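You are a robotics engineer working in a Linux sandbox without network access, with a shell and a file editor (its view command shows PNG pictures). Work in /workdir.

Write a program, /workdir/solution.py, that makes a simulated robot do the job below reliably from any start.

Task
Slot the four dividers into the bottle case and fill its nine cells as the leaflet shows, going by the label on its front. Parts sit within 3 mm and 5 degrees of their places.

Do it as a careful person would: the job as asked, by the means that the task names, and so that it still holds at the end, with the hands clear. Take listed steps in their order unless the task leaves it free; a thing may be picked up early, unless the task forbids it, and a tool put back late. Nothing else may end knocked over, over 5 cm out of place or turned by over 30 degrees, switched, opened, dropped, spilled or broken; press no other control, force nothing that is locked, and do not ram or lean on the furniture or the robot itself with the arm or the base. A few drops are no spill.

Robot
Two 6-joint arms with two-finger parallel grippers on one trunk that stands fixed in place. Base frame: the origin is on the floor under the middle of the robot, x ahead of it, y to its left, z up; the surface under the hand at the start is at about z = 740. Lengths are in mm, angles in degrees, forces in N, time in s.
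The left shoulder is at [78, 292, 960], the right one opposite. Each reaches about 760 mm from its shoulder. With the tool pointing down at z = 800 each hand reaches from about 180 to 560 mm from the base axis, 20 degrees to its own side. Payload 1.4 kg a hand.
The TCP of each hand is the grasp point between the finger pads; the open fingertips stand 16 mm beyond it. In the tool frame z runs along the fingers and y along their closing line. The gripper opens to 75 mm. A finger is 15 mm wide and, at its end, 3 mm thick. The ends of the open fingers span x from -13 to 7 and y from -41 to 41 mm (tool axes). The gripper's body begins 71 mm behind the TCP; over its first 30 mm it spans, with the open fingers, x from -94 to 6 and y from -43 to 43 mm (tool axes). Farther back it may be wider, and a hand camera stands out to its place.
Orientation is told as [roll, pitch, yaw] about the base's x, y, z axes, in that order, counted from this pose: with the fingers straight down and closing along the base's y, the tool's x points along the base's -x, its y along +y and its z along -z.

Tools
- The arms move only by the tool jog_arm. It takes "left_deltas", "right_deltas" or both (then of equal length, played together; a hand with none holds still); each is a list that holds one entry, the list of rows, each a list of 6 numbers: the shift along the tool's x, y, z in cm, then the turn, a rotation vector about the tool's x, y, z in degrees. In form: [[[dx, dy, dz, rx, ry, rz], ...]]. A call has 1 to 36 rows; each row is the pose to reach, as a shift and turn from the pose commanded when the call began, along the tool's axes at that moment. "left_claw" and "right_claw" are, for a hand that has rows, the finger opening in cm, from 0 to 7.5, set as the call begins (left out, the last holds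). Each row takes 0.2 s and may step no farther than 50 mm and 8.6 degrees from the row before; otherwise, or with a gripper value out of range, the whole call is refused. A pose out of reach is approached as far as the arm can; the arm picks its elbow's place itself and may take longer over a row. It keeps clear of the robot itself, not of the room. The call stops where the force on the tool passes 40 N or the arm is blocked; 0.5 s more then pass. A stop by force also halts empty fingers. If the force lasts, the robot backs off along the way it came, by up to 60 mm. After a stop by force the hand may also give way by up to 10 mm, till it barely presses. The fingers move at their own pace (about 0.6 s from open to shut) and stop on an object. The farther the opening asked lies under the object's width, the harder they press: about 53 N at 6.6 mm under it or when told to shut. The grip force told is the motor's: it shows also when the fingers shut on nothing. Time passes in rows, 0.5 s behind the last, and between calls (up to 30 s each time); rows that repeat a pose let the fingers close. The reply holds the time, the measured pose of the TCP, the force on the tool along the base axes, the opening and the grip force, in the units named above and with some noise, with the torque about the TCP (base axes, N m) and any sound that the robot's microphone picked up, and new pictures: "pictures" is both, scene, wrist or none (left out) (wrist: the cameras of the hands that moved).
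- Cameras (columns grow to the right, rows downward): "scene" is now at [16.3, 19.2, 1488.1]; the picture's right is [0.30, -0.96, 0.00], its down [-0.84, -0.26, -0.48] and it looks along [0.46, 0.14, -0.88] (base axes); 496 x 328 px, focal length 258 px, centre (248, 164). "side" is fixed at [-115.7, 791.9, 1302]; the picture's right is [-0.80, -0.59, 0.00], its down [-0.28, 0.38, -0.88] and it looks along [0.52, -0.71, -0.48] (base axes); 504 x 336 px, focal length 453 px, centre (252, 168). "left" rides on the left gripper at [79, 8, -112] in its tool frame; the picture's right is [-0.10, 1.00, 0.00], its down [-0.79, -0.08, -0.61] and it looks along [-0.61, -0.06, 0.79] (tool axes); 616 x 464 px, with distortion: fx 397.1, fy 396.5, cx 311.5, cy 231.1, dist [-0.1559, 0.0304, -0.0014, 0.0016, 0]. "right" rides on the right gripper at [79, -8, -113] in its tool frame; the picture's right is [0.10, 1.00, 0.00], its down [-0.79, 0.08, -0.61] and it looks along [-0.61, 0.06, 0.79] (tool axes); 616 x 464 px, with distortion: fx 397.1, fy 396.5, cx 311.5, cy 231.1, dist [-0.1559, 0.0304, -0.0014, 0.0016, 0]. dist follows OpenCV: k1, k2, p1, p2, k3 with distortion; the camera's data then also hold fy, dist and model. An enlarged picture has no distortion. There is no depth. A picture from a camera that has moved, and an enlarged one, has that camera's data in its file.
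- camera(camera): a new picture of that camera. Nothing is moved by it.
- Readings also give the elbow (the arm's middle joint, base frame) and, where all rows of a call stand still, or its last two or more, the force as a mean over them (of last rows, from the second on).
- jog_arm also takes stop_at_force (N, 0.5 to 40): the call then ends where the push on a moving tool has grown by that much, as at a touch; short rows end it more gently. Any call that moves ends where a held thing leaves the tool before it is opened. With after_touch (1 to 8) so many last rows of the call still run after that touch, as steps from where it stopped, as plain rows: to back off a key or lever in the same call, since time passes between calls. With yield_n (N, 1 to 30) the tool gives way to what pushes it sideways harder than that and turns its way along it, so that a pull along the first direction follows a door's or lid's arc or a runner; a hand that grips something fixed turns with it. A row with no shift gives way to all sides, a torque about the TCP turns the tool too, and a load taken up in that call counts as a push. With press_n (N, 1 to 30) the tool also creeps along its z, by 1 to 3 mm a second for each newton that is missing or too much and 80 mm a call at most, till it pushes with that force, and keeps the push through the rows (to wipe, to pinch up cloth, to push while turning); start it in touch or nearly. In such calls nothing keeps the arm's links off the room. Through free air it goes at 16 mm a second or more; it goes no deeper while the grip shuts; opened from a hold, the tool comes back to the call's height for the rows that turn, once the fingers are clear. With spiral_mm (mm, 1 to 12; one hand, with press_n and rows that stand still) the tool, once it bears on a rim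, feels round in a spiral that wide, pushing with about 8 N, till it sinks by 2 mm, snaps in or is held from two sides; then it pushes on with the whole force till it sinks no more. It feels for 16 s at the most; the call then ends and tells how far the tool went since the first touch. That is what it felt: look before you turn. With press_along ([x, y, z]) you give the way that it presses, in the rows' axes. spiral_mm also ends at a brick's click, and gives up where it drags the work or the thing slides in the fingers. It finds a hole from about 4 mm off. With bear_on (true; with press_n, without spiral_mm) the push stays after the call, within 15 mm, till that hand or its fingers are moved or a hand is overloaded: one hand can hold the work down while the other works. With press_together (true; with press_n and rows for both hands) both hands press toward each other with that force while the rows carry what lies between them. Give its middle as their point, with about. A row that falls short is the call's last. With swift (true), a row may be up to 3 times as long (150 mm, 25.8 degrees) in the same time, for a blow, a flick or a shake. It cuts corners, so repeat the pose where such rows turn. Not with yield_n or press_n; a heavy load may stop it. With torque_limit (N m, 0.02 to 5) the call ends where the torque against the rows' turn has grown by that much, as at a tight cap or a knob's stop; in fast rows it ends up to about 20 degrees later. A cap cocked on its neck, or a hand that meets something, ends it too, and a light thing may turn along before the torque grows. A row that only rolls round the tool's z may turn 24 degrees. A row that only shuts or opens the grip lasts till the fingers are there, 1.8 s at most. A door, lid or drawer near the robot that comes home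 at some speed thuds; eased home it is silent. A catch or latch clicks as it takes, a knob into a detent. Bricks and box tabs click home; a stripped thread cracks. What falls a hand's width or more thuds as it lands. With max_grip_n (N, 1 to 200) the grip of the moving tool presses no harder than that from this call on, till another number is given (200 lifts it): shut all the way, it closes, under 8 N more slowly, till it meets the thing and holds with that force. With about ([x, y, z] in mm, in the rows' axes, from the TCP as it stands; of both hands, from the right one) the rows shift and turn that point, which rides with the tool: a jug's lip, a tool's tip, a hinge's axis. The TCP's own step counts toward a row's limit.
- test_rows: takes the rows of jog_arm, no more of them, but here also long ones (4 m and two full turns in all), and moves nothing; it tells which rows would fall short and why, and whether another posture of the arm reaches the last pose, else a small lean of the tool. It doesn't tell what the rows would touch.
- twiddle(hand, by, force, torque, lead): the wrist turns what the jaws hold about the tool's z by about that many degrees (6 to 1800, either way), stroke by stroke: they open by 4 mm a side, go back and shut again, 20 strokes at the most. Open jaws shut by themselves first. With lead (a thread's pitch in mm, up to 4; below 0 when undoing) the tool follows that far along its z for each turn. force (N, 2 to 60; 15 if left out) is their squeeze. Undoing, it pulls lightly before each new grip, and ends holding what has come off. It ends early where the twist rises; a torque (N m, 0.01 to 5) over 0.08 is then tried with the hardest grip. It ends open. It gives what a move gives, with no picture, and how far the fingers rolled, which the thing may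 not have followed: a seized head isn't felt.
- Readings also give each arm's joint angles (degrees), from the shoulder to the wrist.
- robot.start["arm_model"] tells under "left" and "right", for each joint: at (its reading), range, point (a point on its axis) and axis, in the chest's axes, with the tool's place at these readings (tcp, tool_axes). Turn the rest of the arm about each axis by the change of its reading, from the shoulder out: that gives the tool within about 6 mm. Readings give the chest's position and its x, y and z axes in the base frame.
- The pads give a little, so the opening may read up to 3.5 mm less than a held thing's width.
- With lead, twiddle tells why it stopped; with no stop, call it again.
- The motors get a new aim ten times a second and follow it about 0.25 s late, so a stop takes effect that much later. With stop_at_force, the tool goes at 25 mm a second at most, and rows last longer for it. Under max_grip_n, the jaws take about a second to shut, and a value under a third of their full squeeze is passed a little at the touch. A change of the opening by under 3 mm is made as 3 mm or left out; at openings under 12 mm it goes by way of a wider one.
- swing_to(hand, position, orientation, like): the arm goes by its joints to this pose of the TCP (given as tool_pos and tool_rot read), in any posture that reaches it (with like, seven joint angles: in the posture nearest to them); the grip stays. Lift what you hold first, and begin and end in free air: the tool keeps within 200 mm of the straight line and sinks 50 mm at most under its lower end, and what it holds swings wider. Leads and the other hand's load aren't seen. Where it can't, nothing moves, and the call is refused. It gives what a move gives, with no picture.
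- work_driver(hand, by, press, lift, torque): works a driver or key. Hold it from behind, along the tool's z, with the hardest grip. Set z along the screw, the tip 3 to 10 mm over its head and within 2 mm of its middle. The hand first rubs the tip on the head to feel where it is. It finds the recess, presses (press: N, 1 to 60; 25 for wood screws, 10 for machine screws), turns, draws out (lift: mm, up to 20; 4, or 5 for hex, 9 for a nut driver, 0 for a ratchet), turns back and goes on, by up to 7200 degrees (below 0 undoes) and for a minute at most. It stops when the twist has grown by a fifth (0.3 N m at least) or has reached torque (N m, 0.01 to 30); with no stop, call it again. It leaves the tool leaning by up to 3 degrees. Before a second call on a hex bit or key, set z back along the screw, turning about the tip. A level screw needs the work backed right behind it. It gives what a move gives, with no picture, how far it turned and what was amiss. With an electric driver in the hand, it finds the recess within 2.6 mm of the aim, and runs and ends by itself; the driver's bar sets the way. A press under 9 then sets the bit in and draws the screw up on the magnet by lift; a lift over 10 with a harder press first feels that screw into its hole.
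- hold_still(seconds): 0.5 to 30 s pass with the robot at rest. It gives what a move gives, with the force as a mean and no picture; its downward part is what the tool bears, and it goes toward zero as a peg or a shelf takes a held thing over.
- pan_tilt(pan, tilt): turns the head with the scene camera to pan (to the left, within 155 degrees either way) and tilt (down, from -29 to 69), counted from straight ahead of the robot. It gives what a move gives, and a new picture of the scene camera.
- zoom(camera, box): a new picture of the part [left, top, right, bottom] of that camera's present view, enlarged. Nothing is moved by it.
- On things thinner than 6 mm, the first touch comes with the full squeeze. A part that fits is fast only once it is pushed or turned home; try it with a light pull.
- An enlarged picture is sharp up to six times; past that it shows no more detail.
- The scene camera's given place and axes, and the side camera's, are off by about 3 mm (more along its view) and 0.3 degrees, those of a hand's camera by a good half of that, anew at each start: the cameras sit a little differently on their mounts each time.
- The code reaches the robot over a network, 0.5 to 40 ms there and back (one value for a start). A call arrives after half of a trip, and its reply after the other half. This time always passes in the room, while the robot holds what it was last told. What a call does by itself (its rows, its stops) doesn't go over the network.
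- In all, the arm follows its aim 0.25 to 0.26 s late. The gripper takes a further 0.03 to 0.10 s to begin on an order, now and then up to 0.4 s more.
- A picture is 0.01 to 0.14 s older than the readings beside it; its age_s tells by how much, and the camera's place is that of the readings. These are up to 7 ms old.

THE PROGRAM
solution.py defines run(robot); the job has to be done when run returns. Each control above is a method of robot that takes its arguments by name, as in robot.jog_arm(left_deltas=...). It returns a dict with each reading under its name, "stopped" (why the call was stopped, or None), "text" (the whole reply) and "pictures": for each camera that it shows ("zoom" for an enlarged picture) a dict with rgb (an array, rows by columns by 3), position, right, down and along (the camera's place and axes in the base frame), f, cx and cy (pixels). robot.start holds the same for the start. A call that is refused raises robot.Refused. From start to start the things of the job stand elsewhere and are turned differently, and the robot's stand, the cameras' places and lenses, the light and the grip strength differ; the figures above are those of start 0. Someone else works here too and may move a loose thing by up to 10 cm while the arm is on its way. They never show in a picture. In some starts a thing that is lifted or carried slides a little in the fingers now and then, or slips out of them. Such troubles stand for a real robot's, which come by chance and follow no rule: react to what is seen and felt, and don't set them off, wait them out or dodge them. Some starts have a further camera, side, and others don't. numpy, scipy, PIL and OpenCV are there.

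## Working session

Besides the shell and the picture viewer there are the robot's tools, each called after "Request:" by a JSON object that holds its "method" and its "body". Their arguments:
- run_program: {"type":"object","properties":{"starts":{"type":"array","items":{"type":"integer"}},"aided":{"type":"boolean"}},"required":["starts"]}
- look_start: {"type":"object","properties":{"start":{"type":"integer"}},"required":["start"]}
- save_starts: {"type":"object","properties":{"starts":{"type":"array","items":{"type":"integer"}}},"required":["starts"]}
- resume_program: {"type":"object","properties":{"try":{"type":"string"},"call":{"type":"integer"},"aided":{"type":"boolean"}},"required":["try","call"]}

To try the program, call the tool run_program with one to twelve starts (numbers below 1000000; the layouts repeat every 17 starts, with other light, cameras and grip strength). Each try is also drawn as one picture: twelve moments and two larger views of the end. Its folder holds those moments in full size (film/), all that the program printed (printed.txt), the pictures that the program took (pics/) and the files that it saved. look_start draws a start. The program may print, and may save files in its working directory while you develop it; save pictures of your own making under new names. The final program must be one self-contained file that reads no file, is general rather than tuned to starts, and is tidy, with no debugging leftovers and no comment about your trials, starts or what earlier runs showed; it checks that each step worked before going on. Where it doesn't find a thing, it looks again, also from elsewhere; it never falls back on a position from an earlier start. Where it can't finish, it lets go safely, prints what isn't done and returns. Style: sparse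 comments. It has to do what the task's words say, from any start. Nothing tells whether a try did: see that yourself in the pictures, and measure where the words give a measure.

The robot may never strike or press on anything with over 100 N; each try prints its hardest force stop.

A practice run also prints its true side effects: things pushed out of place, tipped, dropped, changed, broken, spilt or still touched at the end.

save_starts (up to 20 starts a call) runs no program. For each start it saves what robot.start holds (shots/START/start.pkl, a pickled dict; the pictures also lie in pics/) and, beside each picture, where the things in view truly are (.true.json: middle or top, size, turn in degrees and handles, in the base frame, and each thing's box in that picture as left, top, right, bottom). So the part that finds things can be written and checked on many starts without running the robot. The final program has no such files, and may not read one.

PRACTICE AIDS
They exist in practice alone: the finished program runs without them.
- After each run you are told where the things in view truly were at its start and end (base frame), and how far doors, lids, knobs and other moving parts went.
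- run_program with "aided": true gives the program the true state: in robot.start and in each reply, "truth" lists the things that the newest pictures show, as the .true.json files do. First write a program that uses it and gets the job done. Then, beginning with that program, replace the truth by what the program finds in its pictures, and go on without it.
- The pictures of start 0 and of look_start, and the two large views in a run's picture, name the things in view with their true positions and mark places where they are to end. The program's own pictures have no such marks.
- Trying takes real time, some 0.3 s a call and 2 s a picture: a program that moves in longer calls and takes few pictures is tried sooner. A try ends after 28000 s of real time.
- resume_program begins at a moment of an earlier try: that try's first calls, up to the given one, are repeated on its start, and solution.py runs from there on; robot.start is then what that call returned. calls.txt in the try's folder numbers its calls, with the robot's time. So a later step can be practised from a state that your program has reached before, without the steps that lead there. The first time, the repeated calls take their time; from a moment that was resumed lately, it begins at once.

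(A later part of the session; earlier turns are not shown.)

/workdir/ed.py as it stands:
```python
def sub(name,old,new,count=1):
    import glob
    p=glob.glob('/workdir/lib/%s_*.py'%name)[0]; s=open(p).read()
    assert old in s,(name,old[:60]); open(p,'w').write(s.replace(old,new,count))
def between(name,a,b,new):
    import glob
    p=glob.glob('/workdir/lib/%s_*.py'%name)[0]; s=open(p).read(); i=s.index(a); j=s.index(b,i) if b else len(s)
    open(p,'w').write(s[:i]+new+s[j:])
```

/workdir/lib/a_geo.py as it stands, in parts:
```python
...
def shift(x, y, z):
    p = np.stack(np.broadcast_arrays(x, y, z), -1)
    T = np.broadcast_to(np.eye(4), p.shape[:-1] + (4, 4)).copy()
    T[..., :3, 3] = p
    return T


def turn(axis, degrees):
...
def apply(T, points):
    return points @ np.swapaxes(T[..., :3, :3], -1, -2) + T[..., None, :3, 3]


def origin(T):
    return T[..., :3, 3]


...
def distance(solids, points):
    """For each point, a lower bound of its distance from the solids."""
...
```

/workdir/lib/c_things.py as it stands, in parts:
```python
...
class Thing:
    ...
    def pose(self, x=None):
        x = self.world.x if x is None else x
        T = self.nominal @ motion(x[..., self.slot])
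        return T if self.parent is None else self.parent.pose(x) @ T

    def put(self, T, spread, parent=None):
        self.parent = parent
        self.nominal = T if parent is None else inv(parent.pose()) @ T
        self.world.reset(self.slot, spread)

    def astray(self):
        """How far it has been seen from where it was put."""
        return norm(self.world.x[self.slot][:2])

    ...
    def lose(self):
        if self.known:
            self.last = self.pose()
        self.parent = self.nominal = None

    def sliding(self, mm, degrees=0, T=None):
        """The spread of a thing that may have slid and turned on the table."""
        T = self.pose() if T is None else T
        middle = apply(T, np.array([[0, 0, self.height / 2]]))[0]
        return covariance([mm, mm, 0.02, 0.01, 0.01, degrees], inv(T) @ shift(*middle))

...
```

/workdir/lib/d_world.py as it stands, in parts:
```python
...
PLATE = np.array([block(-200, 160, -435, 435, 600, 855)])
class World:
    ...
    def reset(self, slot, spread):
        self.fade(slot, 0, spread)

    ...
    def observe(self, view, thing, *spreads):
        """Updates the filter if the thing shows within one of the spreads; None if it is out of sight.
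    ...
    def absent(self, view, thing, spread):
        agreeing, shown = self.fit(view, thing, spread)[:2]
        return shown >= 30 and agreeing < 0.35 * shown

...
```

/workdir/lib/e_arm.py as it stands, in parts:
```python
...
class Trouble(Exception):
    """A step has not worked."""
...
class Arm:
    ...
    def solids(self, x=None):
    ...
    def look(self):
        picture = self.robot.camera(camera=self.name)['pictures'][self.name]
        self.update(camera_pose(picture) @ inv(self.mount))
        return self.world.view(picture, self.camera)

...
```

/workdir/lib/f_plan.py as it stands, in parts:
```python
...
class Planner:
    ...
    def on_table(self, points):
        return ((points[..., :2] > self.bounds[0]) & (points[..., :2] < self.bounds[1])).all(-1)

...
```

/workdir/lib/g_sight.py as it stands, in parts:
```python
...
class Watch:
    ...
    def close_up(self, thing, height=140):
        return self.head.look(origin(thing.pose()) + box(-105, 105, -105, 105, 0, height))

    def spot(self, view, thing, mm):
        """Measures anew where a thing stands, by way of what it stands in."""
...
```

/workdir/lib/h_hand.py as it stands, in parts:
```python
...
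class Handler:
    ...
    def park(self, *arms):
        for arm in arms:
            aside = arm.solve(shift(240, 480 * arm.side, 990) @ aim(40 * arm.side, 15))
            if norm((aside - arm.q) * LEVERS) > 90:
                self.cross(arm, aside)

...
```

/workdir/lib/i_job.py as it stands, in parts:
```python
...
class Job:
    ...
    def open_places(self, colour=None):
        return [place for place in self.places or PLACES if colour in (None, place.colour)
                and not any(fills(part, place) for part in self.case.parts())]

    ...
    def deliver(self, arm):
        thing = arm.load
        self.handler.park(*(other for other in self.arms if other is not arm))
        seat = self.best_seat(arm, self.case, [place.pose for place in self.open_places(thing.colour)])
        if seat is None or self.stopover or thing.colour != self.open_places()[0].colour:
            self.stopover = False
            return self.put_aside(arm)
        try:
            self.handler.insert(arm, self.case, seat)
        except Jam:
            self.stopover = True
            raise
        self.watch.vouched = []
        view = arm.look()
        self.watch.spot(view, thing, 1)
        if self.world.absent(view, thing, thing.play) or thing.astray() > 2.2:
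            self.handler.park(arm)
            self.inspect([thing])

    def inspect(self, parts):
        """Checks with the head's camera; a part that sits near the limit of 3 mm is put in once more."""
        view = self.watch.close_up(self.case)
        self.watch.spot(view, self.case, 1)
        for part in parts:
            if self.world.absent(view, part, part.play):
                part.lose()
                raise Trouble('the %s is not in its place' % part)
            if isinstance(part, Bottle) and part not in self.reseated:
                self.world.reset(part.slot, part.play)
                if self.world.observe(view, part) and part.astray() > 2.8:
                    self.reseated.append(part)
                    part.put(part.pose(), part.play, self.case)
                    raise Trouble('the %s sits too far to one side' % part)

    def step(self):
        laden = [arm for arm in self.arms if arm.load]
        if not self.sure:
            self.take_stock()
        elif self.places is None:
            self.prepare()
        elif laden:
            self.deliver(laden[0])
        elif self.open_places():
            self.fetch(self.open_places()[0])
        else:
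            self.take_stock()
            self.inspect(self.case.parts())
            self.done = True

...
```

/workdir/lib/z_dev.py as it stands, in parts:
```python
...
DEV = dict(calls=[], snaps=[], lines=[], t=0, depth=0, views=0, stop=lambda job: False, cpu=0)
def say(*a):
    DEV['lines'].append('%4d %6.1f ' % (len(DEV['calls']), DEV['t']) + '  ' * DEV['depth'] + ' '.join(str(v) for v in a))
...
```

```bash
cd /workdir && cat lib/g_sight.py lib/h_hand.py lib/z_dev.py; cat build.sh ed.py
```

```text
# Looking

def box(x0, x1, y0, y1, z0, z1):
    return grid((x0, x1), (y0, y1), (z0, z1))


WORKPLACE = np.vstack([box(190, 760, -400, 540, TABLE, TABLE), box(260, 760, -300, 300, 880, 880)])


class Head:
    def __init__(self, robot, world):
        self.robot, self.world = robot, world
        picture = robot.pan_tilt(pan=5, tilt=58)['pictures']['scene']
        self.nominal, self.error = camera_pose(picture), world.allot()
        world.reset(self.error, covariance([3, 3, 5, 0.35, 0.35, 0.35]))
        self.whole = View(picture, self.pose)

    def pose(self, x):
        return self.nominal @ motion(x[..., self.error])

    def look(self, points):
        """An enlarged picture of what lies among these points."""
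        uv = self.whole.project(apply(inv(self.pose(self.world.x)), points))
        low = np.clip(uv.min(0) - 2, 0, self.whole.size - 20)
        high = np.clip(uv.max(0) + 2, low + 20, self.whole.size)
        picture = self.robot.zoom(camera='scene', box=[*map(float, low), *map(float, high)])['pictures']['zoom']
        self.nominal = camera_pose(picture)
        return self.world.view(picture, self.pose)


def viewpoints(arm, target, solids):
    """Joint angles from which the wrist camera has the target in the free part of its picture."""
    heading, tilt, away = grid(np.arange(-110, 111, 10), np.arange(0, 41, 10), (270, 320, 380, 450)).T
    tools = aim(bearing(target - origin(arm.foot)) + heading, tilt)
    q = arm.solve(shift(*(target - origin(tools @ arm.mount @ shift(0, -0.14 * away, away))).T) @ tools)
    q = q[arm.freedom(q) > 6]
    return q[clearance(arm, q, solids, arm.outline()) > 35]


class Label:
    """Gathers on which side of the case the label is."""
    middle = grid(np.linspace(-42, 42, 8), [-Case.half - 0.5], (31, 43, 55))
    margin = grid((-69, -63, 63, 69), [-Case.half - 0.5], (25, 37, 49, 61))

    def __init__(self, world, case):
        self.world, self.case = world, case
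        self.votes = np.zeros(4)

    def facing(self, eyes):
        """For each eye and side, the sine of the angle under which it is seen."""
        frames = self.case.pose() @ Case.sides @ shift(0, -Case.half, 43)
        rays = eyes[:, None] - origin(frames)
        return -(rays * frames[:, :3, 1]).sum(2) / norm(rays, axis=2)

    def read(self, view):
        camera = view.pose(self.world.x)
        for k in np.flatnonzero(self.facing(origin(camera)[None])[0] > 0.15):
            warmth = []
            for points in (apply(Case.sides[k], self.middle), apply(Case.sides[k], self.margin)):
                points = points[self.world.visible(view, self.case, points, self.world.x)]
                if len(points) >= 6:
                    uv = view.project(apply(inv(camera) @ self.case.pose(), points))
                    warmth.append(np.median(sample(view.features, uv)[:, 1]))
            if len(warmth) == 2 and warmth[1] > 0.3:
                ratio = warmth[0] / warmth[1]
                self.votes[k] += int(ratio < 0.55) - int(ratio > 0.75)

    def side(self):
        """The side that shows the label, or the only one left; None while that is open."""
        if (self.votes > 0).sum() == 1 or (self.votes < 0).sum() == 3:
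            return self.votes.argmax()
        return None


class Watch:
    """Keeps track of where the things are."""

    def __init__(self, robot, world):
        self.world = world
        self.head = Head(robot, world)
        self.case, self.rack, self.leaflet = (world.add(kind) for kind in (Case, Rack, Leaflet))
        self.dividers = [world.add(Divider, colour) for colour in ('brown', 'brown', 'white', 'white')]
        self.bottles = [world.add(Bottle, colour) for colour in HUES for _ in range(3)]
        self.loose = [self.case, self.rack] + self.bottles
        self.vouched = []
        self.rack.put(np.eye(4), 0)
        for divider, slot in zip(self.dividers, Rack.slots):
            divider.put(slot, Divider.play, self.rack)
        self.rack.nominal = None

    def standing(self):
        return [t for t in self.loose if t.known and t.parent is None]

    def missing(self):
        return [t for t in self.loose if t.nominal is None]

    def moved(self, view):
        """The things that are clearly not where they were."""
        return [thing for thing in self.standing() if self.world.absent(view, thing, thing.sliding(2.5, 2))]

    def glance(self, view):
        """Stops the step if a thing has been moved; one that a survey has since vouched for is let be."""
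        moved = [thing for thing in self.moved(view) if thing not in self.vouched]
        self.vouched += moved
        if moved:
            raise Trouble('the %s has been moved' % moved[0])

    def close_up(self, thing, height=140):
        return self.head.look(origin(thing.pose()) + box(-105, 105, -105, 105, 0, height))

    def spot(self, view, thing, mm):
        """Measures anew where a thing stands, by way of what it stands in."""
        base = thing.parent or thing
        seen = self.world.observe(view, base, base.sliding(mm, mm / 2), base.sliding(10, 6))
        if seen is False:
            raise Trouble('the %s is not where it was' % base)
        if base is not thing:
            self.world.observe(view, thing, thing.play)
        return seen

    def spot_load(self, view, arm, *slips):
        """Measures anew how the load sits in the fingers, where it slides mostly downward."""
        grip = inv(arm.held())
        pads, sigmas = shift(*origin(grip)) @ turn(Z, bearing(grip[:3, 1]) - 90), np.array([1, 0.1, 3, 0.2, 1.5, 0.1])
        return self.world.observe(view, arm.load, *(covariance(k * sigmas, pads) for k in slips))

    def seek(self, view):
        absent = set()
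        for thing in [self.leaflet] * (not self.leaflet.known) + self.missing():
            if str(thing) not in absent and not self.world.find(view, thing):
                absent.add(str(thing))

    def seek_inside(self, thing, holder, seats):
        """Seeks a thing that may have fallen into one of these seats."""
        seats = holder.vacant(seats)
        if thing.nominal is not None or not holder.known or not seats:
            return
        view = self.close_up(holder)
        self.world.observe(view, holder, holder.sliding(2, 1))
        shares = []
        for T in seats:
            thing.put(holder.pose() @ T, 3 * thing.play, holder)
            agreeing, shown = self.world.fit(view, thing)[:2]
            shares.append(agreeing / max(shown, 30))
        thing.put(holder.pose() @ seats[np.argmax(shares)], 3 * thing.play, holder)
        if max(shares) < 0.6 or not self.world.observe(view, thing):
            thing.lose()

    def survey(self):
        """Checks every thing with the head's camera, and seeks those that have gone."""
        view = self.head.look(WORKPLACE)
        moved = self.moved(view)
        for thing in moved:
            thing.lose()
            self.vouched = []
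        self.seek(view)
        for divider in self.dividers:
            self.seek_inside(divider, self.rack, Rack.slots)
        for thing in self.dividers + self.bottles:
            if thing.last is not None:
                self.seek_inside(thing, self.case, [place.pose for place in PLACES if place.kind is type(thing)])
        for y in (-500, -100, 250):
            if self.missing():
                self.seek(self.head.look(box(160, 800, y, y + 450, TABLE, TABLE + 100)))
        return moved

    def sort_dividers(self, view):
        """The two with the warmer faces are brown."""
        warmth = []
        for divider in self.dividers:
            points = grid(np.linspace(-65, 65, 14), (-2, 2), (58, 64, 70))
            points = points[self.world.visible(view, divider, points, self.world.x)]
            if len(points) < 5:
                return
            warmth.append(np.median(self.world.colours(view, apply(divider.pose(), points))[:, 1]))
        for divider, rank in zip(self.dividers, np.argsort(np.argsort(warmth))):
            divider.colour = 'white' if rank < 2 else 'brown'


# Handling

class Handler:
    """Moves the arms, takes things and puts them away, looking before each step."""

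    def __init__(self, world, watch, planner):
        self.world, self.watch, self.planner = world, watch, planner

    def obstacles(self, arm):
        others = [other.solids() for other in self.world.arms if other is not arm]
        return np.vstack([self.planner.obstacles(arm.load)] + others)

    def go(self, arm, goal, solids, speed):
        if norm((goal - arm.q) * LEVERS) < 3:
            return
        corners = route(arm, arm.q, goal, solids, arm.outline())
        if corners is None:
            raise Trouble('no clear way for the %s arm' % arm.name)
        for corner in corners:
            arm.follow([corner], speed)

    def descend(self, arm, T):
        self.go(arm, arm.solve(T), self.obstacles(arm), 100)

    def cross(self, arm, goal):
        """Passes high over the table to a pose above the goal."""
        solids = self.obstacles(arm)
        covered = np.vstack([solids, BLANKET])
        self.go(arm, overhead(arm, arm.q, covered, arm.outline()), solids, 120)
        self.go(arm, overhead(arm, goal, covered, arm.outline()), covered, 200)

    def park(self, *arms):
        for arm in arms:
            aside = arm.solve(shift(240, 480 * arm.side, 990) @ aim(40 * arm.side, 15))
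            if norm((aside - arm.q) * LEVERS) > 90:
                self.cross(arm, aside)

    def arrive(self, arm, T):
        self.park(*(other for other in self.world.arms if other is not arm))
        self.cross(arm, arm.solve(T))
        self.watch.glance(self.watch.head.look(WORKPLACE))

    def seize(self, arm, thing, grip):
        def tool(back):
            return thing.pose() @ grip @ shift(0, 0, -back)

        arm.grip(thing.opening)
        self.arrive(arm, tool(BACK))
        view = arm.look()
        seen = self.watch.spot(view, thing, 3)
        self.watch.glance(view)
        if norm(origin(arm.pose() - tool(BACK))) > 15:
            self.descend(arm, tool(BACK))
            seen = self.watch.spot(arm.look(), thing, 1)
        if not seen and not self.watch.spot(self.watch.close_up(thing), thing, 1):
            raise Trouble('the %s is out of sight' % thing)
        try:
            arm.line(tool(26))
            if arm.reach(tool(0), 3, 40) > 5:
                raise Trouble('the hand did not get round the %s' % thing)
            arm.grip(0)
            if not arm.holds(thing):
                raise Trouble('the grip on the %s failed' % thing)
        except Trouble:
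            self.let_go(arm, thing)
            raise

    def let_go(self, arm, thing):
        arm.load = None
        arm.grip(thing.opening)
        arm.follow(arm.within(arm.solve(arm.pose() @ shift(0, 0, -np.linspace(5, BACK, 9)))), 80)

    def take(self, arm, thing, grip):
        rise = clear_of(thing.parent)
        self.seize(arm, thing, grip)
        # The fingers centre the thing and turn it parallel to themselves.
        askew = twist(inv(arm.pose()) @ thing.pose() @ grip) * [1, 0, 1, 0, 1, 0]
        thing.put(arm.pose() @ motion(askew) @ inv(grip), covariance([0.7, 0.5, 0.7, 0.6, 0.5, 0.6], grip), arm)
        arm.load = thing
        arm.reach(shift(0, 0, rise) @ arm.pose(), 10, 60)

    def set_down(self, arm, spot):
        thing = arm.load

        def tool(height):
            return shift(0, 0, height) @ spot @ inv(arm.held())

        self.arrive(arm, tool(25))
        self.watch.spot_load(arm.look(), arm, 1)
        self.watch.spot_load(self.watch.close_up(thing), arm, 0.7, 4)
        self.descend(arm, tool(25))
        arm.line(tool(6))
        for push in (2, 6, 12):
            arm.line(tool(-push), 25, free=False)
            if origin(thing.pose())[2] < TABLE + 2.5:
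                break
        T = shift(*origin(thing.pose())[:2], TABLE)
        thing.put(T, thing.sliding(2, 0, T))
        self.let_go(arm, thing)

    def insert(self, arm, holder, seat):
        """Puts the load on this seat of the case or the rack."""
        thing, watch, depth = arm.load, self.watch, holder.depth

        def tool(height):
            return holder.pose() @ shift(0, 0, height) @ seat @ inv(arm.held())

        def offset():
            return origin(inv(holder.pose() @ seat) @ thing.pose())

        def measure(doubt):
            view = arm.look()
            found = watch.spot(view, holder, 0.3 + doubt), watch.spot_load(view, arm, 0.5 + doubt)
            view = watch.close_up(holder, 190)
            if not watch.spot(view, holder, 0.1 if found[0] else 1 + doubt) and not found[0]:
                raise Trouble('the %s is out of sight' % holder)
            if not watch.spot_load(view, arm, 0.7 + doubt, 4) and not found[1]:
                raise Trouble('the %s does not show in the hand' % thing)

        def centre(height, tolerances):
            for tolerance in tolerances:
                arm.line(tool(height), 30)
                if norm(offset()[:2]) < tolerance:
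                    break

        def sink():
            for height in np.linspace(depth - 12, 9, 1 + int(depth / 35)):
                arm.line(tool(height), 30 if height == depth - 12 else 60, free=False)
                if offset()[2] > height + 6:
                    return False
            if isinstance(thing, Bottle) and norm(offset()[:2]) > 1.2:
                centre(5, (1.2, 1.5))
            for push in (2, 8, 16):
                arm.line(tool(-push), 30, free=False)
                if offset()[2] < 3:
                    break
            return offset()[2] < 6

        gate = tool(depth + 30)
        self.arrive(arm, shift(*gate[:2, 2] * -170, 0) @ gate)
        view = arm.look()
        watch.spot(view, holder, 3)
        watch.spot_load(view, arm, 1)
        self.descend(arm, tool(depth + 30))
        for attempt in range(3):
            arm.line(tool(depth + 18), 40)
            measure(attempt)
            arm.line(tool(depth + thing.brink + 6), 30)
            centre(depth + thing.brink, thing.tolerance * np.array([1, 1, 1.3, 1.6]))
            try:
                if sink():
                    thing.put(holder.pose() @ seat, thing.play, holder)
                    return self.let_go(arm, thing)
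            except Trouble:
                if arm.load is None:
                    raise
            arm.line(tool(depth + 30), free=False)
        raise Jam('the %s does not go in' % thing)

    def slide(self, thing, arm, grip, goal):
        self.seize(arm, thing, grip)
        start, held = thing.pose(), inv(arm.pose()) @ thing.pose()
        lead = np.zeros(3)
        try:
            for _ in range(3):
                arm.line(shift(*lead) @ goal @ inv(held), 40, free=False)
                short = origin(goal - arm.pose() @ held) * [1, 1, 0]
                if norm(short) < 3:
                    break
                lead += short
        finally:
            now = arm.pose() @ held
            T = shift(*origin(now)[:2], origin(start)[2]) @ turn(Z, bearing(now[:3, 0]))
            thing.put(T, thing.sliding(3, 3, T))
            thing.dragged += origin(T - start)
            arm.synchronise()
            self.let_go(arm, thing)
        self.watch.spot(arm.look(), thing, 1)




# ---- dev hooks
import pickle, time, os, sys, traceback, copy
np.set_printoptions(precision=2, suppress=True, linewidth=200)
DEV = dict(calls=[], snaps=[], lines=[], t=0, depth=0, views=0, stop=lambda job: False, cpu=0)
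def say(*a):
    DEV['lines'].append('%4d %6.1f ' % (len(DEV['calls']), DEV['t']) + '  ' * DEV['depth'] + ' '.join(str(v) for v in a))
class Spy:
    def __init__(s, robot): s.r = robot; s.start = robot.start; s.Refused = robot.Refused
    def __getattr__(s, name):
        def f(**k):
            t0 = time.time()
            try: r = getattr(s.r, name)(**k)
            except s.Refused as e:
                say('REFUSED', name, e); raise
            DEV['t'] = r.get('time_s', DEV['t']); DEV['calls'].append((name, k, {a: b for a, b in r.items() if a != 'text'}, time.time() - t0))
            if r.get('stopped'): say('STOPPED', r['stopped'])
            for a, b in r.items():
                if 'sound' in a or 'hear' in a: say('SOUND', a, b)
            return r
        return f
def snap(W):
    idx = lambda p: None if p is None else ('t', W.things.index(p)) if isinstance(p, Thing) else ('a', W.arms.index(p))
    return dict(x=W.x.copy(), P=np.float64(W.P), things=[(t.nominal, idx(t.parent), t.colour, t.dragged.copy()) for t in W.things],
                arms=[(a.q, a.slack.copy(), a.width, idx(a.load)) for a in W.arms])
_view = World.view
def view(W, picture, pose):
    v = _view(W, picture, pose); o = pose.__self__
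    v.id = len(DEV['snaps']); v.who = getattr(o, 'name', 'head')
    DEV['snaps'].append(dict(snap(W), call=len(DEV['calls']), who=v.who, head=getattr(o, 'nominal', None), fits=[]))
    return v
World.view = view
_fit = World.fit
def fit(W, v, thing, spread=0):
    r = _fit(W, v, thing, spread); caller = sys._getframe(1).f_code.co_name
    rel = lambda x: inv(v.pose(x)) @ thing.pose(x)
    d = twist(inv(rel(W.x)) @ rel(r[2]))
    DEV['snaps'][v.id]['fits'].append((W.things.index(thing), caller, r[0], r[1], r[2].copy(), thing.nominal, spread))
    if (caller == 'observe' and r[1] >= 24 and sys._getframe(2).f_code.co_name not in ('look_around',) and (sys._getframe(2).f_code.co_name != 'view_case' or isinstance(thing, Case))) or (caller != 'find' and r[1] >= 24 and r[0] < .5 * r[1]):
        say('v%d %s %s#%d %d/%d' % (v.id, v.who, thing, W.things.index(thing), r[0], r[1]), d, '' if caller == 'observe' else '(check)')
    return r
World.fit = fit
def traced(cls, name, text=lambda *a, **k: '', after=None):
    f = getattr(cls, name)
    def g(*a, **k):
        say(name.upper(), text(*a, **k)); DEV['depth'] += 1
        try:
            r = f(*a, **k)
            if after: say('->', after(r, *a, **k))
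            return r
        except Trouble as e:
            if not hasattr(e, 'said'): say('TROUBLE', e); e.said = 1
            raise
        finally: DEV['depth'] -= 1
    setattr(cls, name, g)
tilt_of = lambda G: round(float(np.degrees(np.arccos(np.clip(-G[2, 2], -1, 1)))))
traced(Job, 'take_stock', after=lambda r, j: [(str(t), origin(t.pose()).round().tolist()) for t in j.watch.loose if t.known and t.parent is None])
traced(Job, 'prepare', after=lambda r, j: (j.label.votes, [(a.name, j.world.x[a.offsets], j.world.x[a.base]) for a in j.arms]))
traced(Handler, 'take', lambda h, a, t, g: '%s %s#%d tilt %d at %s' % (a.name, t, h.world.things.index(t), tilt_of(g), origin(t.pose()).round()), lambda r, h, a, t, g: 'width %.1f' % a.width)
traced(Handler, 'set_down', lambda h, a, s: origin(s))
traced(Handler, 'insert', lambda h, a, o, s: '%s %s %s seat %s tilt %d' % (a.name, a.load, o, origin(s), tilt_of(inv(a.held()))))
traced(Handler, 'slide', lambda h, t, a, g, goal: '%s %s by %s' % (t, a.name, origin(goal - t.pose())), lambda r, h, t, a, g, goal: origin(goal - t.pose()))
_line = Arm.line
def line(a, T, *r, **k):
    s = _line(a, T, *r, **k); c = DEV['calls'][-1][2]; e = ''
    fr = sys._getframe(1)
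    if 'offset' in fr.f_locals: e = 'offset %s' % fr.f_locals['offset']()
    say('line', a.name, 'miss', origin(a.pose() - T), 'F', c.get(a.name + '_wrist_force'), 'w', a.width, e)
    return s
Arm.line = line
_step = Job.step
class Enough(Exception): pass
def step(j):
    if DEV['stop'](j): raise Enough
    return _step(j)
Job.step = step
def run(robot):
    out, sys.stdout = sys.stdout, open('said.txt', 'w'); t0 = time.time(); c0 = time.process_time()
    job = Job(Spy(robot)); DEV['job'] = job
    try: job.work()
    except Enough: pass
    except Exception: say(traceback.format_exc()); print(traceback.format_exc()[-1500:], file=out)
    finally:
        sys.stdout.close(); sys.stdout = out
        C = DEV['calls']
        say('END done' * job.done, 'filled %d calls %d pics %d real %.0f cpu %.0f' % (13 - len(job.open_places()), len(C), len(DEV['snaps']), time.time() - t0, time.process_time() - c0))
        print(DEV['lines'][-1]); print(open('said.txt').read()[-700:])
        open('log.txt', 'w').write('\n'.join(DEV['lines']) + '\n')
        pickle.dump(dict(start=robot.start, calls=C, snaps=DEV['snaps'], end=snap(job.world)), open('log.pkl', 'wb'))
#!/bin/bash
# build.sh [final | dev [extra python]]
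cd /workdir
if [ "$1" = final ]; then cat lib/[a-y]_*.py > solution.py; else cat lib/[a-z]_*.py > solution.py; echo "$2" >> solution.py; fi
python3 -m py_compile solution.py && python3 -m pyflakes solution.py 2>/dev/null; wc -l solution.py
def sub(name,old,new,count=1):
    import glob
    p=glob.glob('/workdir/lib/%s_*.py'%name)[0]; s=open(p).read()
    assert old in s,(name,old[:60]); open(p,'w').write(s.replace(old,new,count))
def between(name,a,b,new):
    import glob
    p=glob.glob('/workdir/lib/%s_*.py'%name)[0]; s=open(p).read(); i=s.index(a); j=s.index(b,i) if b else len(s)
    open(p,'w').write(s[:i]+new+s[j:])
```

```bash
cd /workdir && export OMP_NUM_THREADS=1 && cat > e30.py <<'EOF'
from ed import *
between('i','        self.watch.vouched = []\n        view = arm.look()','    def step(self):','''        self.watch.vouched = []
        self.watch.spot(arm.look(), thing, 1)
        self.handler.park(arm)
        view = self.inspect([thing])
        if isinstance(thing, Bottle) and thing not in self.reseated:
            self.world.reset(thing.slot, thing.play)
            if self.world.observe(view, thing) and thing.astray() > 2.6:
                self.reseated.append(thing)
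                thing.put(thing.pose(), thing.play, self.case)
                raise Trouble('the %s sits too far to one side and is put in once more' % thing)

    def inspect(self, parts):
        view = self.watch.close_up(self.case)
        self.watch.spot(view, self.case, 1)
        for part in parts:
            if self.world.absent(view, part, part.play):
                part.lose()
                raise Trouble('the %s is not in its place' % part)
        return view

''')
sub('z','''    if DEV['stop'](j): raise Enough
''','''    if DEV['stop'](j): raise Enough
    laden = any(a.load for a in j.arms)
    key = (len(j.open_places()), laden)
    if j.sure and j.places is not None and key in DEV['shove']:
        what = DEV['shove'].pop(key); rng = np.random.default_rng(int(DEV['t'] * 10))
        t = getattr(j, what) if what != 'bottle' else rng.choice([b for b in j.watch.bottles if b.known and b.parent is None and b.colour == j.open_places()[0].colour] or [b for b in j.watch.bottles if b.known and b.parent is None])
        others = np.vstack([j.world.solids([o for o in j.world.things if o is not t and o.parent is not t]), PLATE])
        for _ in range(3000):
            a, r = rng.uniform(0, 2 * np.pi), rng.choice([rng.uniform(15, 40), rng.uniform(40, 100)], p=[.1, .9])
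            T = shift(r * np.cos(a), r * np.sin(a), 0) @ t.pose() @ turn(Z, rng.uniform(-15, 15))
            if distance(others, apply(T, t.footprint)).min() > 8 and j.planner.on_table(origin(T)):
                say('SHOVE', t, origin(t.pose()), '->', origin(T)); print('SHOVE', t, origin(T - t.pose()).round()); t.put(T, t.sliding(0.5, 0.5, T)); break
''')
sub('z',"stop=lambda job: False,","stop=lambda job: False, shove={},")
sub('z',"_step = Job.step","""_attempt = Job.attempt
def attempt(j, action, *a):
    def f(*a):
        try: action(*a)
        except ValueError: say(traceback.format_exc()); raise
    return _attempt(j, f, *a)
Job.attempt = attempt
_step = Job.step""")
EOF
python3 e30.py && ./build.sh dev "DEV['shove']={(13,True):'case',(12,False):'rack',(10,True):'case',(9,False):'bottle',(7,True):'case',(5,False):'bottle',(2,True):'case'}" && cat st.py ck.py mv.py | head -120
```

```text
1878 solution.py
"""statistics over run logs: python3 st.py 013"""
import sys,glob,re,collections,numpy as np
np.set_printoptions(precision=2,suppress=True,linewidth=200)
for d in sorted(sum([glob.glob('runs/%s*'%a) for a in sys.argv[1:]],[])):
    L=open(d+'/log.txt').read().split('\n'); sh=collections.defaultdict(list); odd=[]
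    for l in L:
        m=re.search(r'v(\d+) (\w+) (?:\w+ )?(\w+)#\d+ (\d+)/(\d+) \[(.*?)\] ?(.*)',l)
        if m:
            a,n=int(m[4]),int(m[5]); v=np.array(m[6].split(),float)
            if not m[7] and int(m[1])>14:
                sh[('H' if m[2]=='head' else 'W')+m[3]].append(a/n)
                if a/n<.55 or np.linalg.norm(v[:3])>4.5: odd.append(l[:120])
            elif m[7] and a/n<.36 and n>=30: odd.append(l[:120])
        if re.search('TROUBLE|REFUSED|SOUND|Traceback',l): odd.append(l[:130])
    print('==',d,L[-2][5:],' '.join('%s %.2f/%.2f'%(k,np.median(v),min(v)) for k,v in sorted(sh.items())))
    print('\n'.join(odd[:25]))
"""final offsets from aided logs"""
import pickle,glob,sys,numpy as np
np.set_printoptions(precision=1,suppress=True,linewidth=200)
CELLS=[['sham','body','hand'],['hand','sham','body'],['body','hand','sham']]
for d in sorted(sum([glob.glob('runs/%s*'%a) for a in sys.argv[1:]],[])):
    L=pickle.load(open(d+'/log.pkl','rb')); T=[c[2]['truth'] for c in L['calls'] if c[2].get('truth')]
    if not T: continue
    T=T[-1]; c=[t for t in T if t['name']=='bottle case'][0]; a=np.radians(c['yaw']); R=np.array([[np.cos(a),np.sin(a)],[-np.sin(a),np.cos(a)]]); o=''
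    if '-v' in sys.argv: print(T[1],T[-1])
    for t in T:
        p=R@(np.array(t['centre'][:2])-c['centre'][:2])
        if t['name']=='divider':
            n=np.where(abs(p)>12,np.sign(p)*24.1,0); o+=' d%.1f/%.1f'%(np.linalg.norm(p-n),t['centre'][2]-783)
        elif t['name'].endswith('bottle'):
            k=np.round(p/48.2); ok=abs(k).max()<2 and CELLS[int(1-k[1])][int(k[0]+1)]==t['name'][:4]
            o+=' %s(%.1f,%.1f)=%.1f'%('' if ok else 'WRONG',*(p-k*48.2)*np.where(k,k,1),np.linalg.norm(p-k*48.2))
    print(d[5:],o)
"""things on the table that changed place between calls (aided logs)"""
import pickle,glob,sys,numpy as np
for d in sorted(sum([glob.glob('runs/%s*'%a) for a in sys.argv[1:]],[])):
    L=pickle.load(open(d+'/log.pkl','rb')); last={}; out=[]; known=None
    for k,c in enumerate([(0,0,L['start'])]+L['calls']):
        T=c[2].get('truth') or []
        for t in T:
            if t['name'] in('bottle case','divider holder'):
                p=np.array(t['centre'][:2]); 
                if t['name'] in last and np.linalg.norm(p-last[t['name']])>3.5: out.append('%d:%s%s'%(k,t['name'][-4:],(p-last[t['name']]).astype(int)))
                last[t['name']]=p
        B=[np.array(t['centre']) for t in T if t['name'].endswith('bottle') and t['centre'][2]<810.5]
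        if known is None: known=list(B)
        for b in B:
            if min([np.linalg.norm(b-o) for o in known]+[999])>6: known.append(b); out.append('%d:b%s'%(k,b.astype(int)))
    print(d[5:],' '.join(out))
```

Request:
{"method": "run_program", "body": {"starts": [48,49,50,51], "aided": true}}

```text
start 48: the program ran to its end; ended at 881 s after 511 calls; force stops 0; side effects: none; picture: runs/017_start48/film.png
truly, at the start (base frame, mm): bottle case middle [436.0, 30.0, 783.0], turned 145.0 degrees; divider middle [313.0, 287.0, 785.0], turned -98.0 degrees; divider middle [362.0, 280.0, 785.0], turned -98.0 degrees; divider middle [412.0, 273.0, 785.0], turned -98.0 degrees; divider middle [461.0, 266.0, 785.0], turned -98.0 degrees; body wash bottle middle [208.0, -149.0, 808.0], turned -138.0 degrees; shampoo bottle middle [236.0, -238.0, 808.0], turned -157.0 degrees; hand lotion bottle middle [309.0, -254.0, 808.0], turned -149.0 degrees; shampoo bottle middle [366.0, -175.0, 808.0], turned -137.0 degrees; hand lotion bottle middle [382.0, -252.0, 808.0], turned 163.0 degrees; body wash bottle middle [345.0, -328.0, 808.0], turned -66.0 degrees; hand lotion bottle middle [513.0, -173.0, 808.0], turned -151.0 degrees; body wash bottle middle [463.0, -272.0, 808.0], turned -3.0 degrees; shampoo bottle middle [431.0, -374.0, 808.0], turned -17.0 degrees; divider holder middle [387.0, 276.0, 754.0], turned -98.0 degrees
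truly, at the end (base frame, mm): bottle case middle [395.0, 44.0, 783.0], turned 145.0 degrees; divider middle [381.0, 24.0, 783.0], turned 145.0 degrees; divider middle [409.0, 63.0, 783.0], turned 145.0 degrees; divider middle [375.0, 58.0, 783.0], turned 55.0 degrees; divider middle [415.0, 30.0, 783.0], turned 55.0 degrees; body wash bottle middle [355.0, 70.0, 812.0], turned -137.0 degrees; shampoo bottle middle [383.0, 110.0, 812.0], turned -84.0 degrees; hand lotion bottle middle [435.0, 17.0, 812.0], turned -115.0 degrees; shampoo bottle middle [408.0, -22.0, 812.0], turned -122.0 degrees; hand lotion bottle middle [329.0, 33.0, 812.0], turned -154.0 degrees; body wash bottle middle [367.0, 3.0, 812.0], turned -20.0 degrees; hand lotion bottle middle [424.0, 83.0, 812.0], turned -115.0 degrees; body wash bottle middle [463.0, 56.0, 812.0], turned 22.0 degrees; shampoo bottle middle [395.0, 45.0, 812.0], turned 50.0 degrees; divider holder middle [387.0, 276.0, 754.0], turned -98.0 degrees
 511  881.1 END done filled 13 calls 511 pics 153 real 1034 cpu 58
SHOVE case [ 7. 19.  0.]
SHOVE rack [23. 45.  0.]
Trouble: the rack is not where it was
SHOVE case [-43.  -8.   0.]
Trouble: the case has been moved
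SHOVE green bottle [13. 13.  0.]
SHOVE case [ 21. -62.   0.]
Trouble: the case has been moved
Trouble: the orange bottle sits too far to one side and is put in once more
SHOVE orange bottle [52. 10.  0.]
Trouble: the orange bottle has been moved
Trouble: the purple bottle has left the hand
SHOVE case [-40. -32.   0.]
Trouble: the case has been moved

start 49: the program ran to its end; ended at 888 s after 522 calls; force stops 0; side effects: none; picture: runs/017_start49/film.png
truly, at the start (base frame, mm): bottle case middle [431.0, 4.0, 783.0], turned -19.0 degrees; divider middle [401.0, 207.0, 785.0], turned -76.0 degrees; divider middle [449.0, 219.0, 785.0], turned -76.0 degrees; divider middle [498.0, 232.0, 785.0], turned -76.0 degrees; divider middle [546.0, 244.0, 785.0], turned -76.0 degrees; body wash bottle middle [343.0, -151.0, 808.0], turned -160.0 degrees; shampoo bottle middle [334.0, -257.0, 808.0], turned -150.0 degrees; hand lotion bottle middle [393.0, -345.0, 808.0], turned -122.0 degrees; shampoo bottle middle [418.0, -181.0, 808.0], turned -121.0 degrees; hand lotion bottle middle [489.0, -196.0, 808.0], turned -85.0 degrees; body wash bottle middle [439.0, -264.0, 808.0], turned -77.0 degrees; hand lotion bottle middle [591.0, -170.0, 808.0], turned -61.0 degrees; body wash bottle middle [578.0, -243.0, 808.0], turned -13.0 degrees; shampoo bottle middle [667.0, -338.0, 808.0], turned -33.0 degrees; divider holder middle [474.0, 225.0, 754.0], turned -76.0 degrees
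truly, at the end (base frame, mm): bottle case middle [429.0, 6.0, 783.0], turned -19.0 degrees; divider middle [437.0, 29.0, 783.0], turned -20.0 degrees; divider middle [421.0, -17.0, 783.0], turned -19.0 degrees; divider middle [406.0, 14.0, 783.0], turned -110.0 degrees; divider middle [452.0, -2.0, 783.0], turned -109.0 degrees; body wash bottle middle [368.0, -22.0, 812.0], turned -159.0 degrees; shampoo bottle middle [460.0, -54.0, 812.0], turned -129.0 degrees; hand lotion bottle middle [382.0, 22.0, 812.0], turned -122.0 degrees; shampoo bottle middle [401.0, 68.0, 812.0], turned -84.0 degrees; hand lotion bottle middle [411.0, -39.0, 812.0], turned -25.0 degrees; body wash bottle middle [475.0, -9.0, 812.0], turned -47.0 degrees; hand lotion bottle middle [491.0, 37.0, 812.0], turned -41.0 degrees; body wash bottle middle [444.0, 52.0, 812.0], turned 47.0 degrees; shampoo bottle middle [429.0, 8.0, 812.0], turned 7.0 degrees; divider holder middle [474.0, 225.0, 754.0], turned -76.0 degrees
 522  887.9 END done filled 13 calls 522 pics 160 real 1058 cpu 58
SHOVE case [ 32. -53.   0.]
Trouble: the case has been moved
SHOVE rack [43. -4.  0.]
SHOVE case [-47. -43.   0.]
Trouble: the case has been moved
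SHOVE green bottle [-81.   5.   0.]
Trouble: the green bottle has been moved
Trouble: the green bottle sits too far to one side and is put in once more
SHOVE case [-48.   3.   0.]
Trouble: the case has been moved
SHOVE orange bottle [-15. -28.   0.]
Trouble: the orange bottle has been moved
Trouble: the purple bottle sits too far to one side and is put in once more
SHOVE case [-95.  11.   0.]
Trouble: the case has been moved

start 50: the program ran to its end; ended at 835 s after 480 calls; force stops 0; side effects: none; picture: runs/017_start50/film.png
truly, at the start (base frame, mm): bottle case middle [422.0, 194.0, 783.0], turned 76.0 degrees; divider middle [421.0, 448.0, 785.0], turned -92.0 degrees; divider middle [471.0, 446.0, 785.0], turned -92.0 degrees; divider middle [521.0, 444.0, 785.0], turned -92.0 degrees; divider middle [571.0, 443.0, 785.0], turned -92.0 degrees; body wash bottle middle [257.0, 108.0, 808.0], turned -178.0 degrees; shampoo bottle middle [310.0, -40.0, 808.0], turned -149.0 degrees; hand lotion bottle middle [277.0, -141.0, 808.0], turned -139.0 degrees; shampoo bottle middle [438.0, -28.0, 808.0], turned -104.0 degrees; hand lotion bottle middle [421.0, -101.0, 808.0], turned -83.0 degrees; body wash bottle middle [400.0, -173.0, 808.0], turned 172.0 degrees; hand lotion bottle middle [568.0, -5.0, 808.0], turned -87.0 degrees; body wash bottle middle [558.0, -74.0, 808.0], turned 6.0 degrees; shampoo bottle middle [542.0, -149.0, 808.0], turned -38.0 degrees; divider holder middle [496.0, 445.0, 754.0], turned -92.0 degrees
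truly, at the end (base frame, mm): bottle case middle [413.0, 197.0, 783.0], turned 76.0 degrees; divider middle [390.0, 202.0, 783.0], turned 75.0 degrees; divider middle [436.0, 191.0, 783.0], turned 76.0 degrees; divider middle [407.0, 174.0, 783.0], turned 166.0 degrees; divider middle [418.0, 220.0, 783.0], turned 166.0 degrees; body wash bottle middle [446.0, 139.0, 812.0], turned -153.0 degrees; shampoo bottle middle [355.0, 162.0, 812.0], turned -124.0 degrees; hand lotion bottle middle [401.0, 151.0, 812.0], turned -93.0 degrees; shampoo bottle middle [411.0, 198.0, 812.0], turned -59.0 degrees; hand lotion bottle middle [378.0, 256.0, 812.0], turned -47.0 degrees; body wash bottle middle [365.0, 209.0, 812.0], turned -142.0 degrees; hand lotion bottle middle [460.0, 186.0, 812.0], turned -72.0 degrees; body wash bottle middle [425.0, 244.0, 812.0], turned 52.0 degrees; shampoo bottle middle [471.0, 233.0, 812.0], turned 57.0 degrees; divider holder middle [496.0, 445.0, 754.0], turned -92.0 degrees
 480  834.5 END done filled 13 calls 480 pics 145 real 983 cpu 63
SHOVE case [ 46. -21.   0.]
SHOVE rack [-93.  -6.   0.]
Trouble: the rack has been moved
SHOVE case [-3. 69.  0.]
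Trouble: the case has been moved
SHOVE green bottle [-3. 27.  0.]
Trouble: the green bottle has been moved
SHOVE case [44. 30.  0.]
Trouble: the case has been moved
SHOVE orange bottle [-41. -29.   0.]
Trouble: the orange bottle has been moved
SHOVE case [15. -9.  0.]

start 51: the program ran to its end; ended at 240 s after 103 calls; force stops 0; side effects: none; picture: runs/017_start51/film.png
truly, at the start (base frame, mm): bottle case middle [434.0, 213.0, 783.0], turned 98.0 degrees; divider middle [324.0, 456.0, 785.0], turned -99.0 degrees; divider middle [373.0, 448.0, 785.0], turned -99.0 degrees; divider middle [423.0, 441.0, 785.0], turned -99.0 degrees; divider middle [472.0, 433.0, 785.0], turned -99.0 degrees; body wash bottle middle [285.0, 96.0, 808.0], turned 175.0 degrees; shampoo bottle middle [314.0, -21.0, 808.0], turned -136.0 degrees; hand lotion bottle middle [336.0, -145.0, 808.0], turned -142.0 degrees; shampoo bottle middle [421.0, -31.0, 808.0], turned -116.0 degrees; hand lotion bottle middle [421.0, -112.0, 808.0], turned -100.0 degrees; body wash bottle middle [384.0, -225.0, 808.0], turned -91.0 degrees; hand lotion bottle middle [512.0, 49.0, 808.0], turned -73.0 degrees; body wash bottle middle [544.0, -38.0, 808.0], turned -86.0 degrees; shampoo bottle middle [615.0, -115.0, 808.0], turned -47.0 degrees; divider holder middle [398.0, 444.0, 754.0], turned -99.0 degrees; leaflet middle [709.0, 244.0, 873.0], turned -90.0 degrees
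truly, at the end (base frame, mm): bottle case middle [434.0, 213.0, 783.0], turned 98.0 degrees; divider middle [323.0, 453.0, 785.0], turned -99.0 degrees; divider middle [373.0, 448.0, 785.0], turned -99.0 degrees; divider middle [423.0, 441.0, 785.0], turned -99.0 degrees; divider middle [472.0, 433.0, 785.0], turned -99.0 degrees; body wash bottle middle [285.0, 96.0, 808.0], turned 175.0 degrees; shampoo bottle middle [314.0, -21.0, 808.0], turned -136.0 degrees; hand lotion bottle middle [336.0, -145.0, 808.0], turned -142.0 degrees; shampoo bottle middle [421.0, -31.0, 808.0], turned -116.0 degrees; hand lotion bottle middle [421.0, -112.0, 808.0], turned -100.0 degrees; body wash bottle middle [384.0, -225.0, 808.0], turned -91.0 degrees; hand lotion bottle middle [512.0, 49.0, 808.0], turned -73.0 degrees; body wash bottle middle [544.0, -38.0, 808.0], turned -86.0 degrees; shampoo bottle middle [615.0, -115.0, 808.0], turned -47.0 degrees; divider holder middle [398.0, 444.0, 754.0], turned -99.0 degrees
 103  239.7  filled 0 calls 103 pics 43 real 321 cpu 32
Trouble: no clear way for the left arm
SHOVE case [-24.  44.   0.]
Trouble: the case has been moved
Trouble: the label is not to be seen
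Trouble: the label is not to be seen
Trouble: the label is not to be seen
Trouble: the label is not to be seen
Trouble: the label is not to be seen
Not done: brown divider, brown divider, white divider, white divider, green bottle, green bottle, green bottle, orange bottle, orange bottle, orange bottle, purple bottle, purple bottle, purple bottle
```

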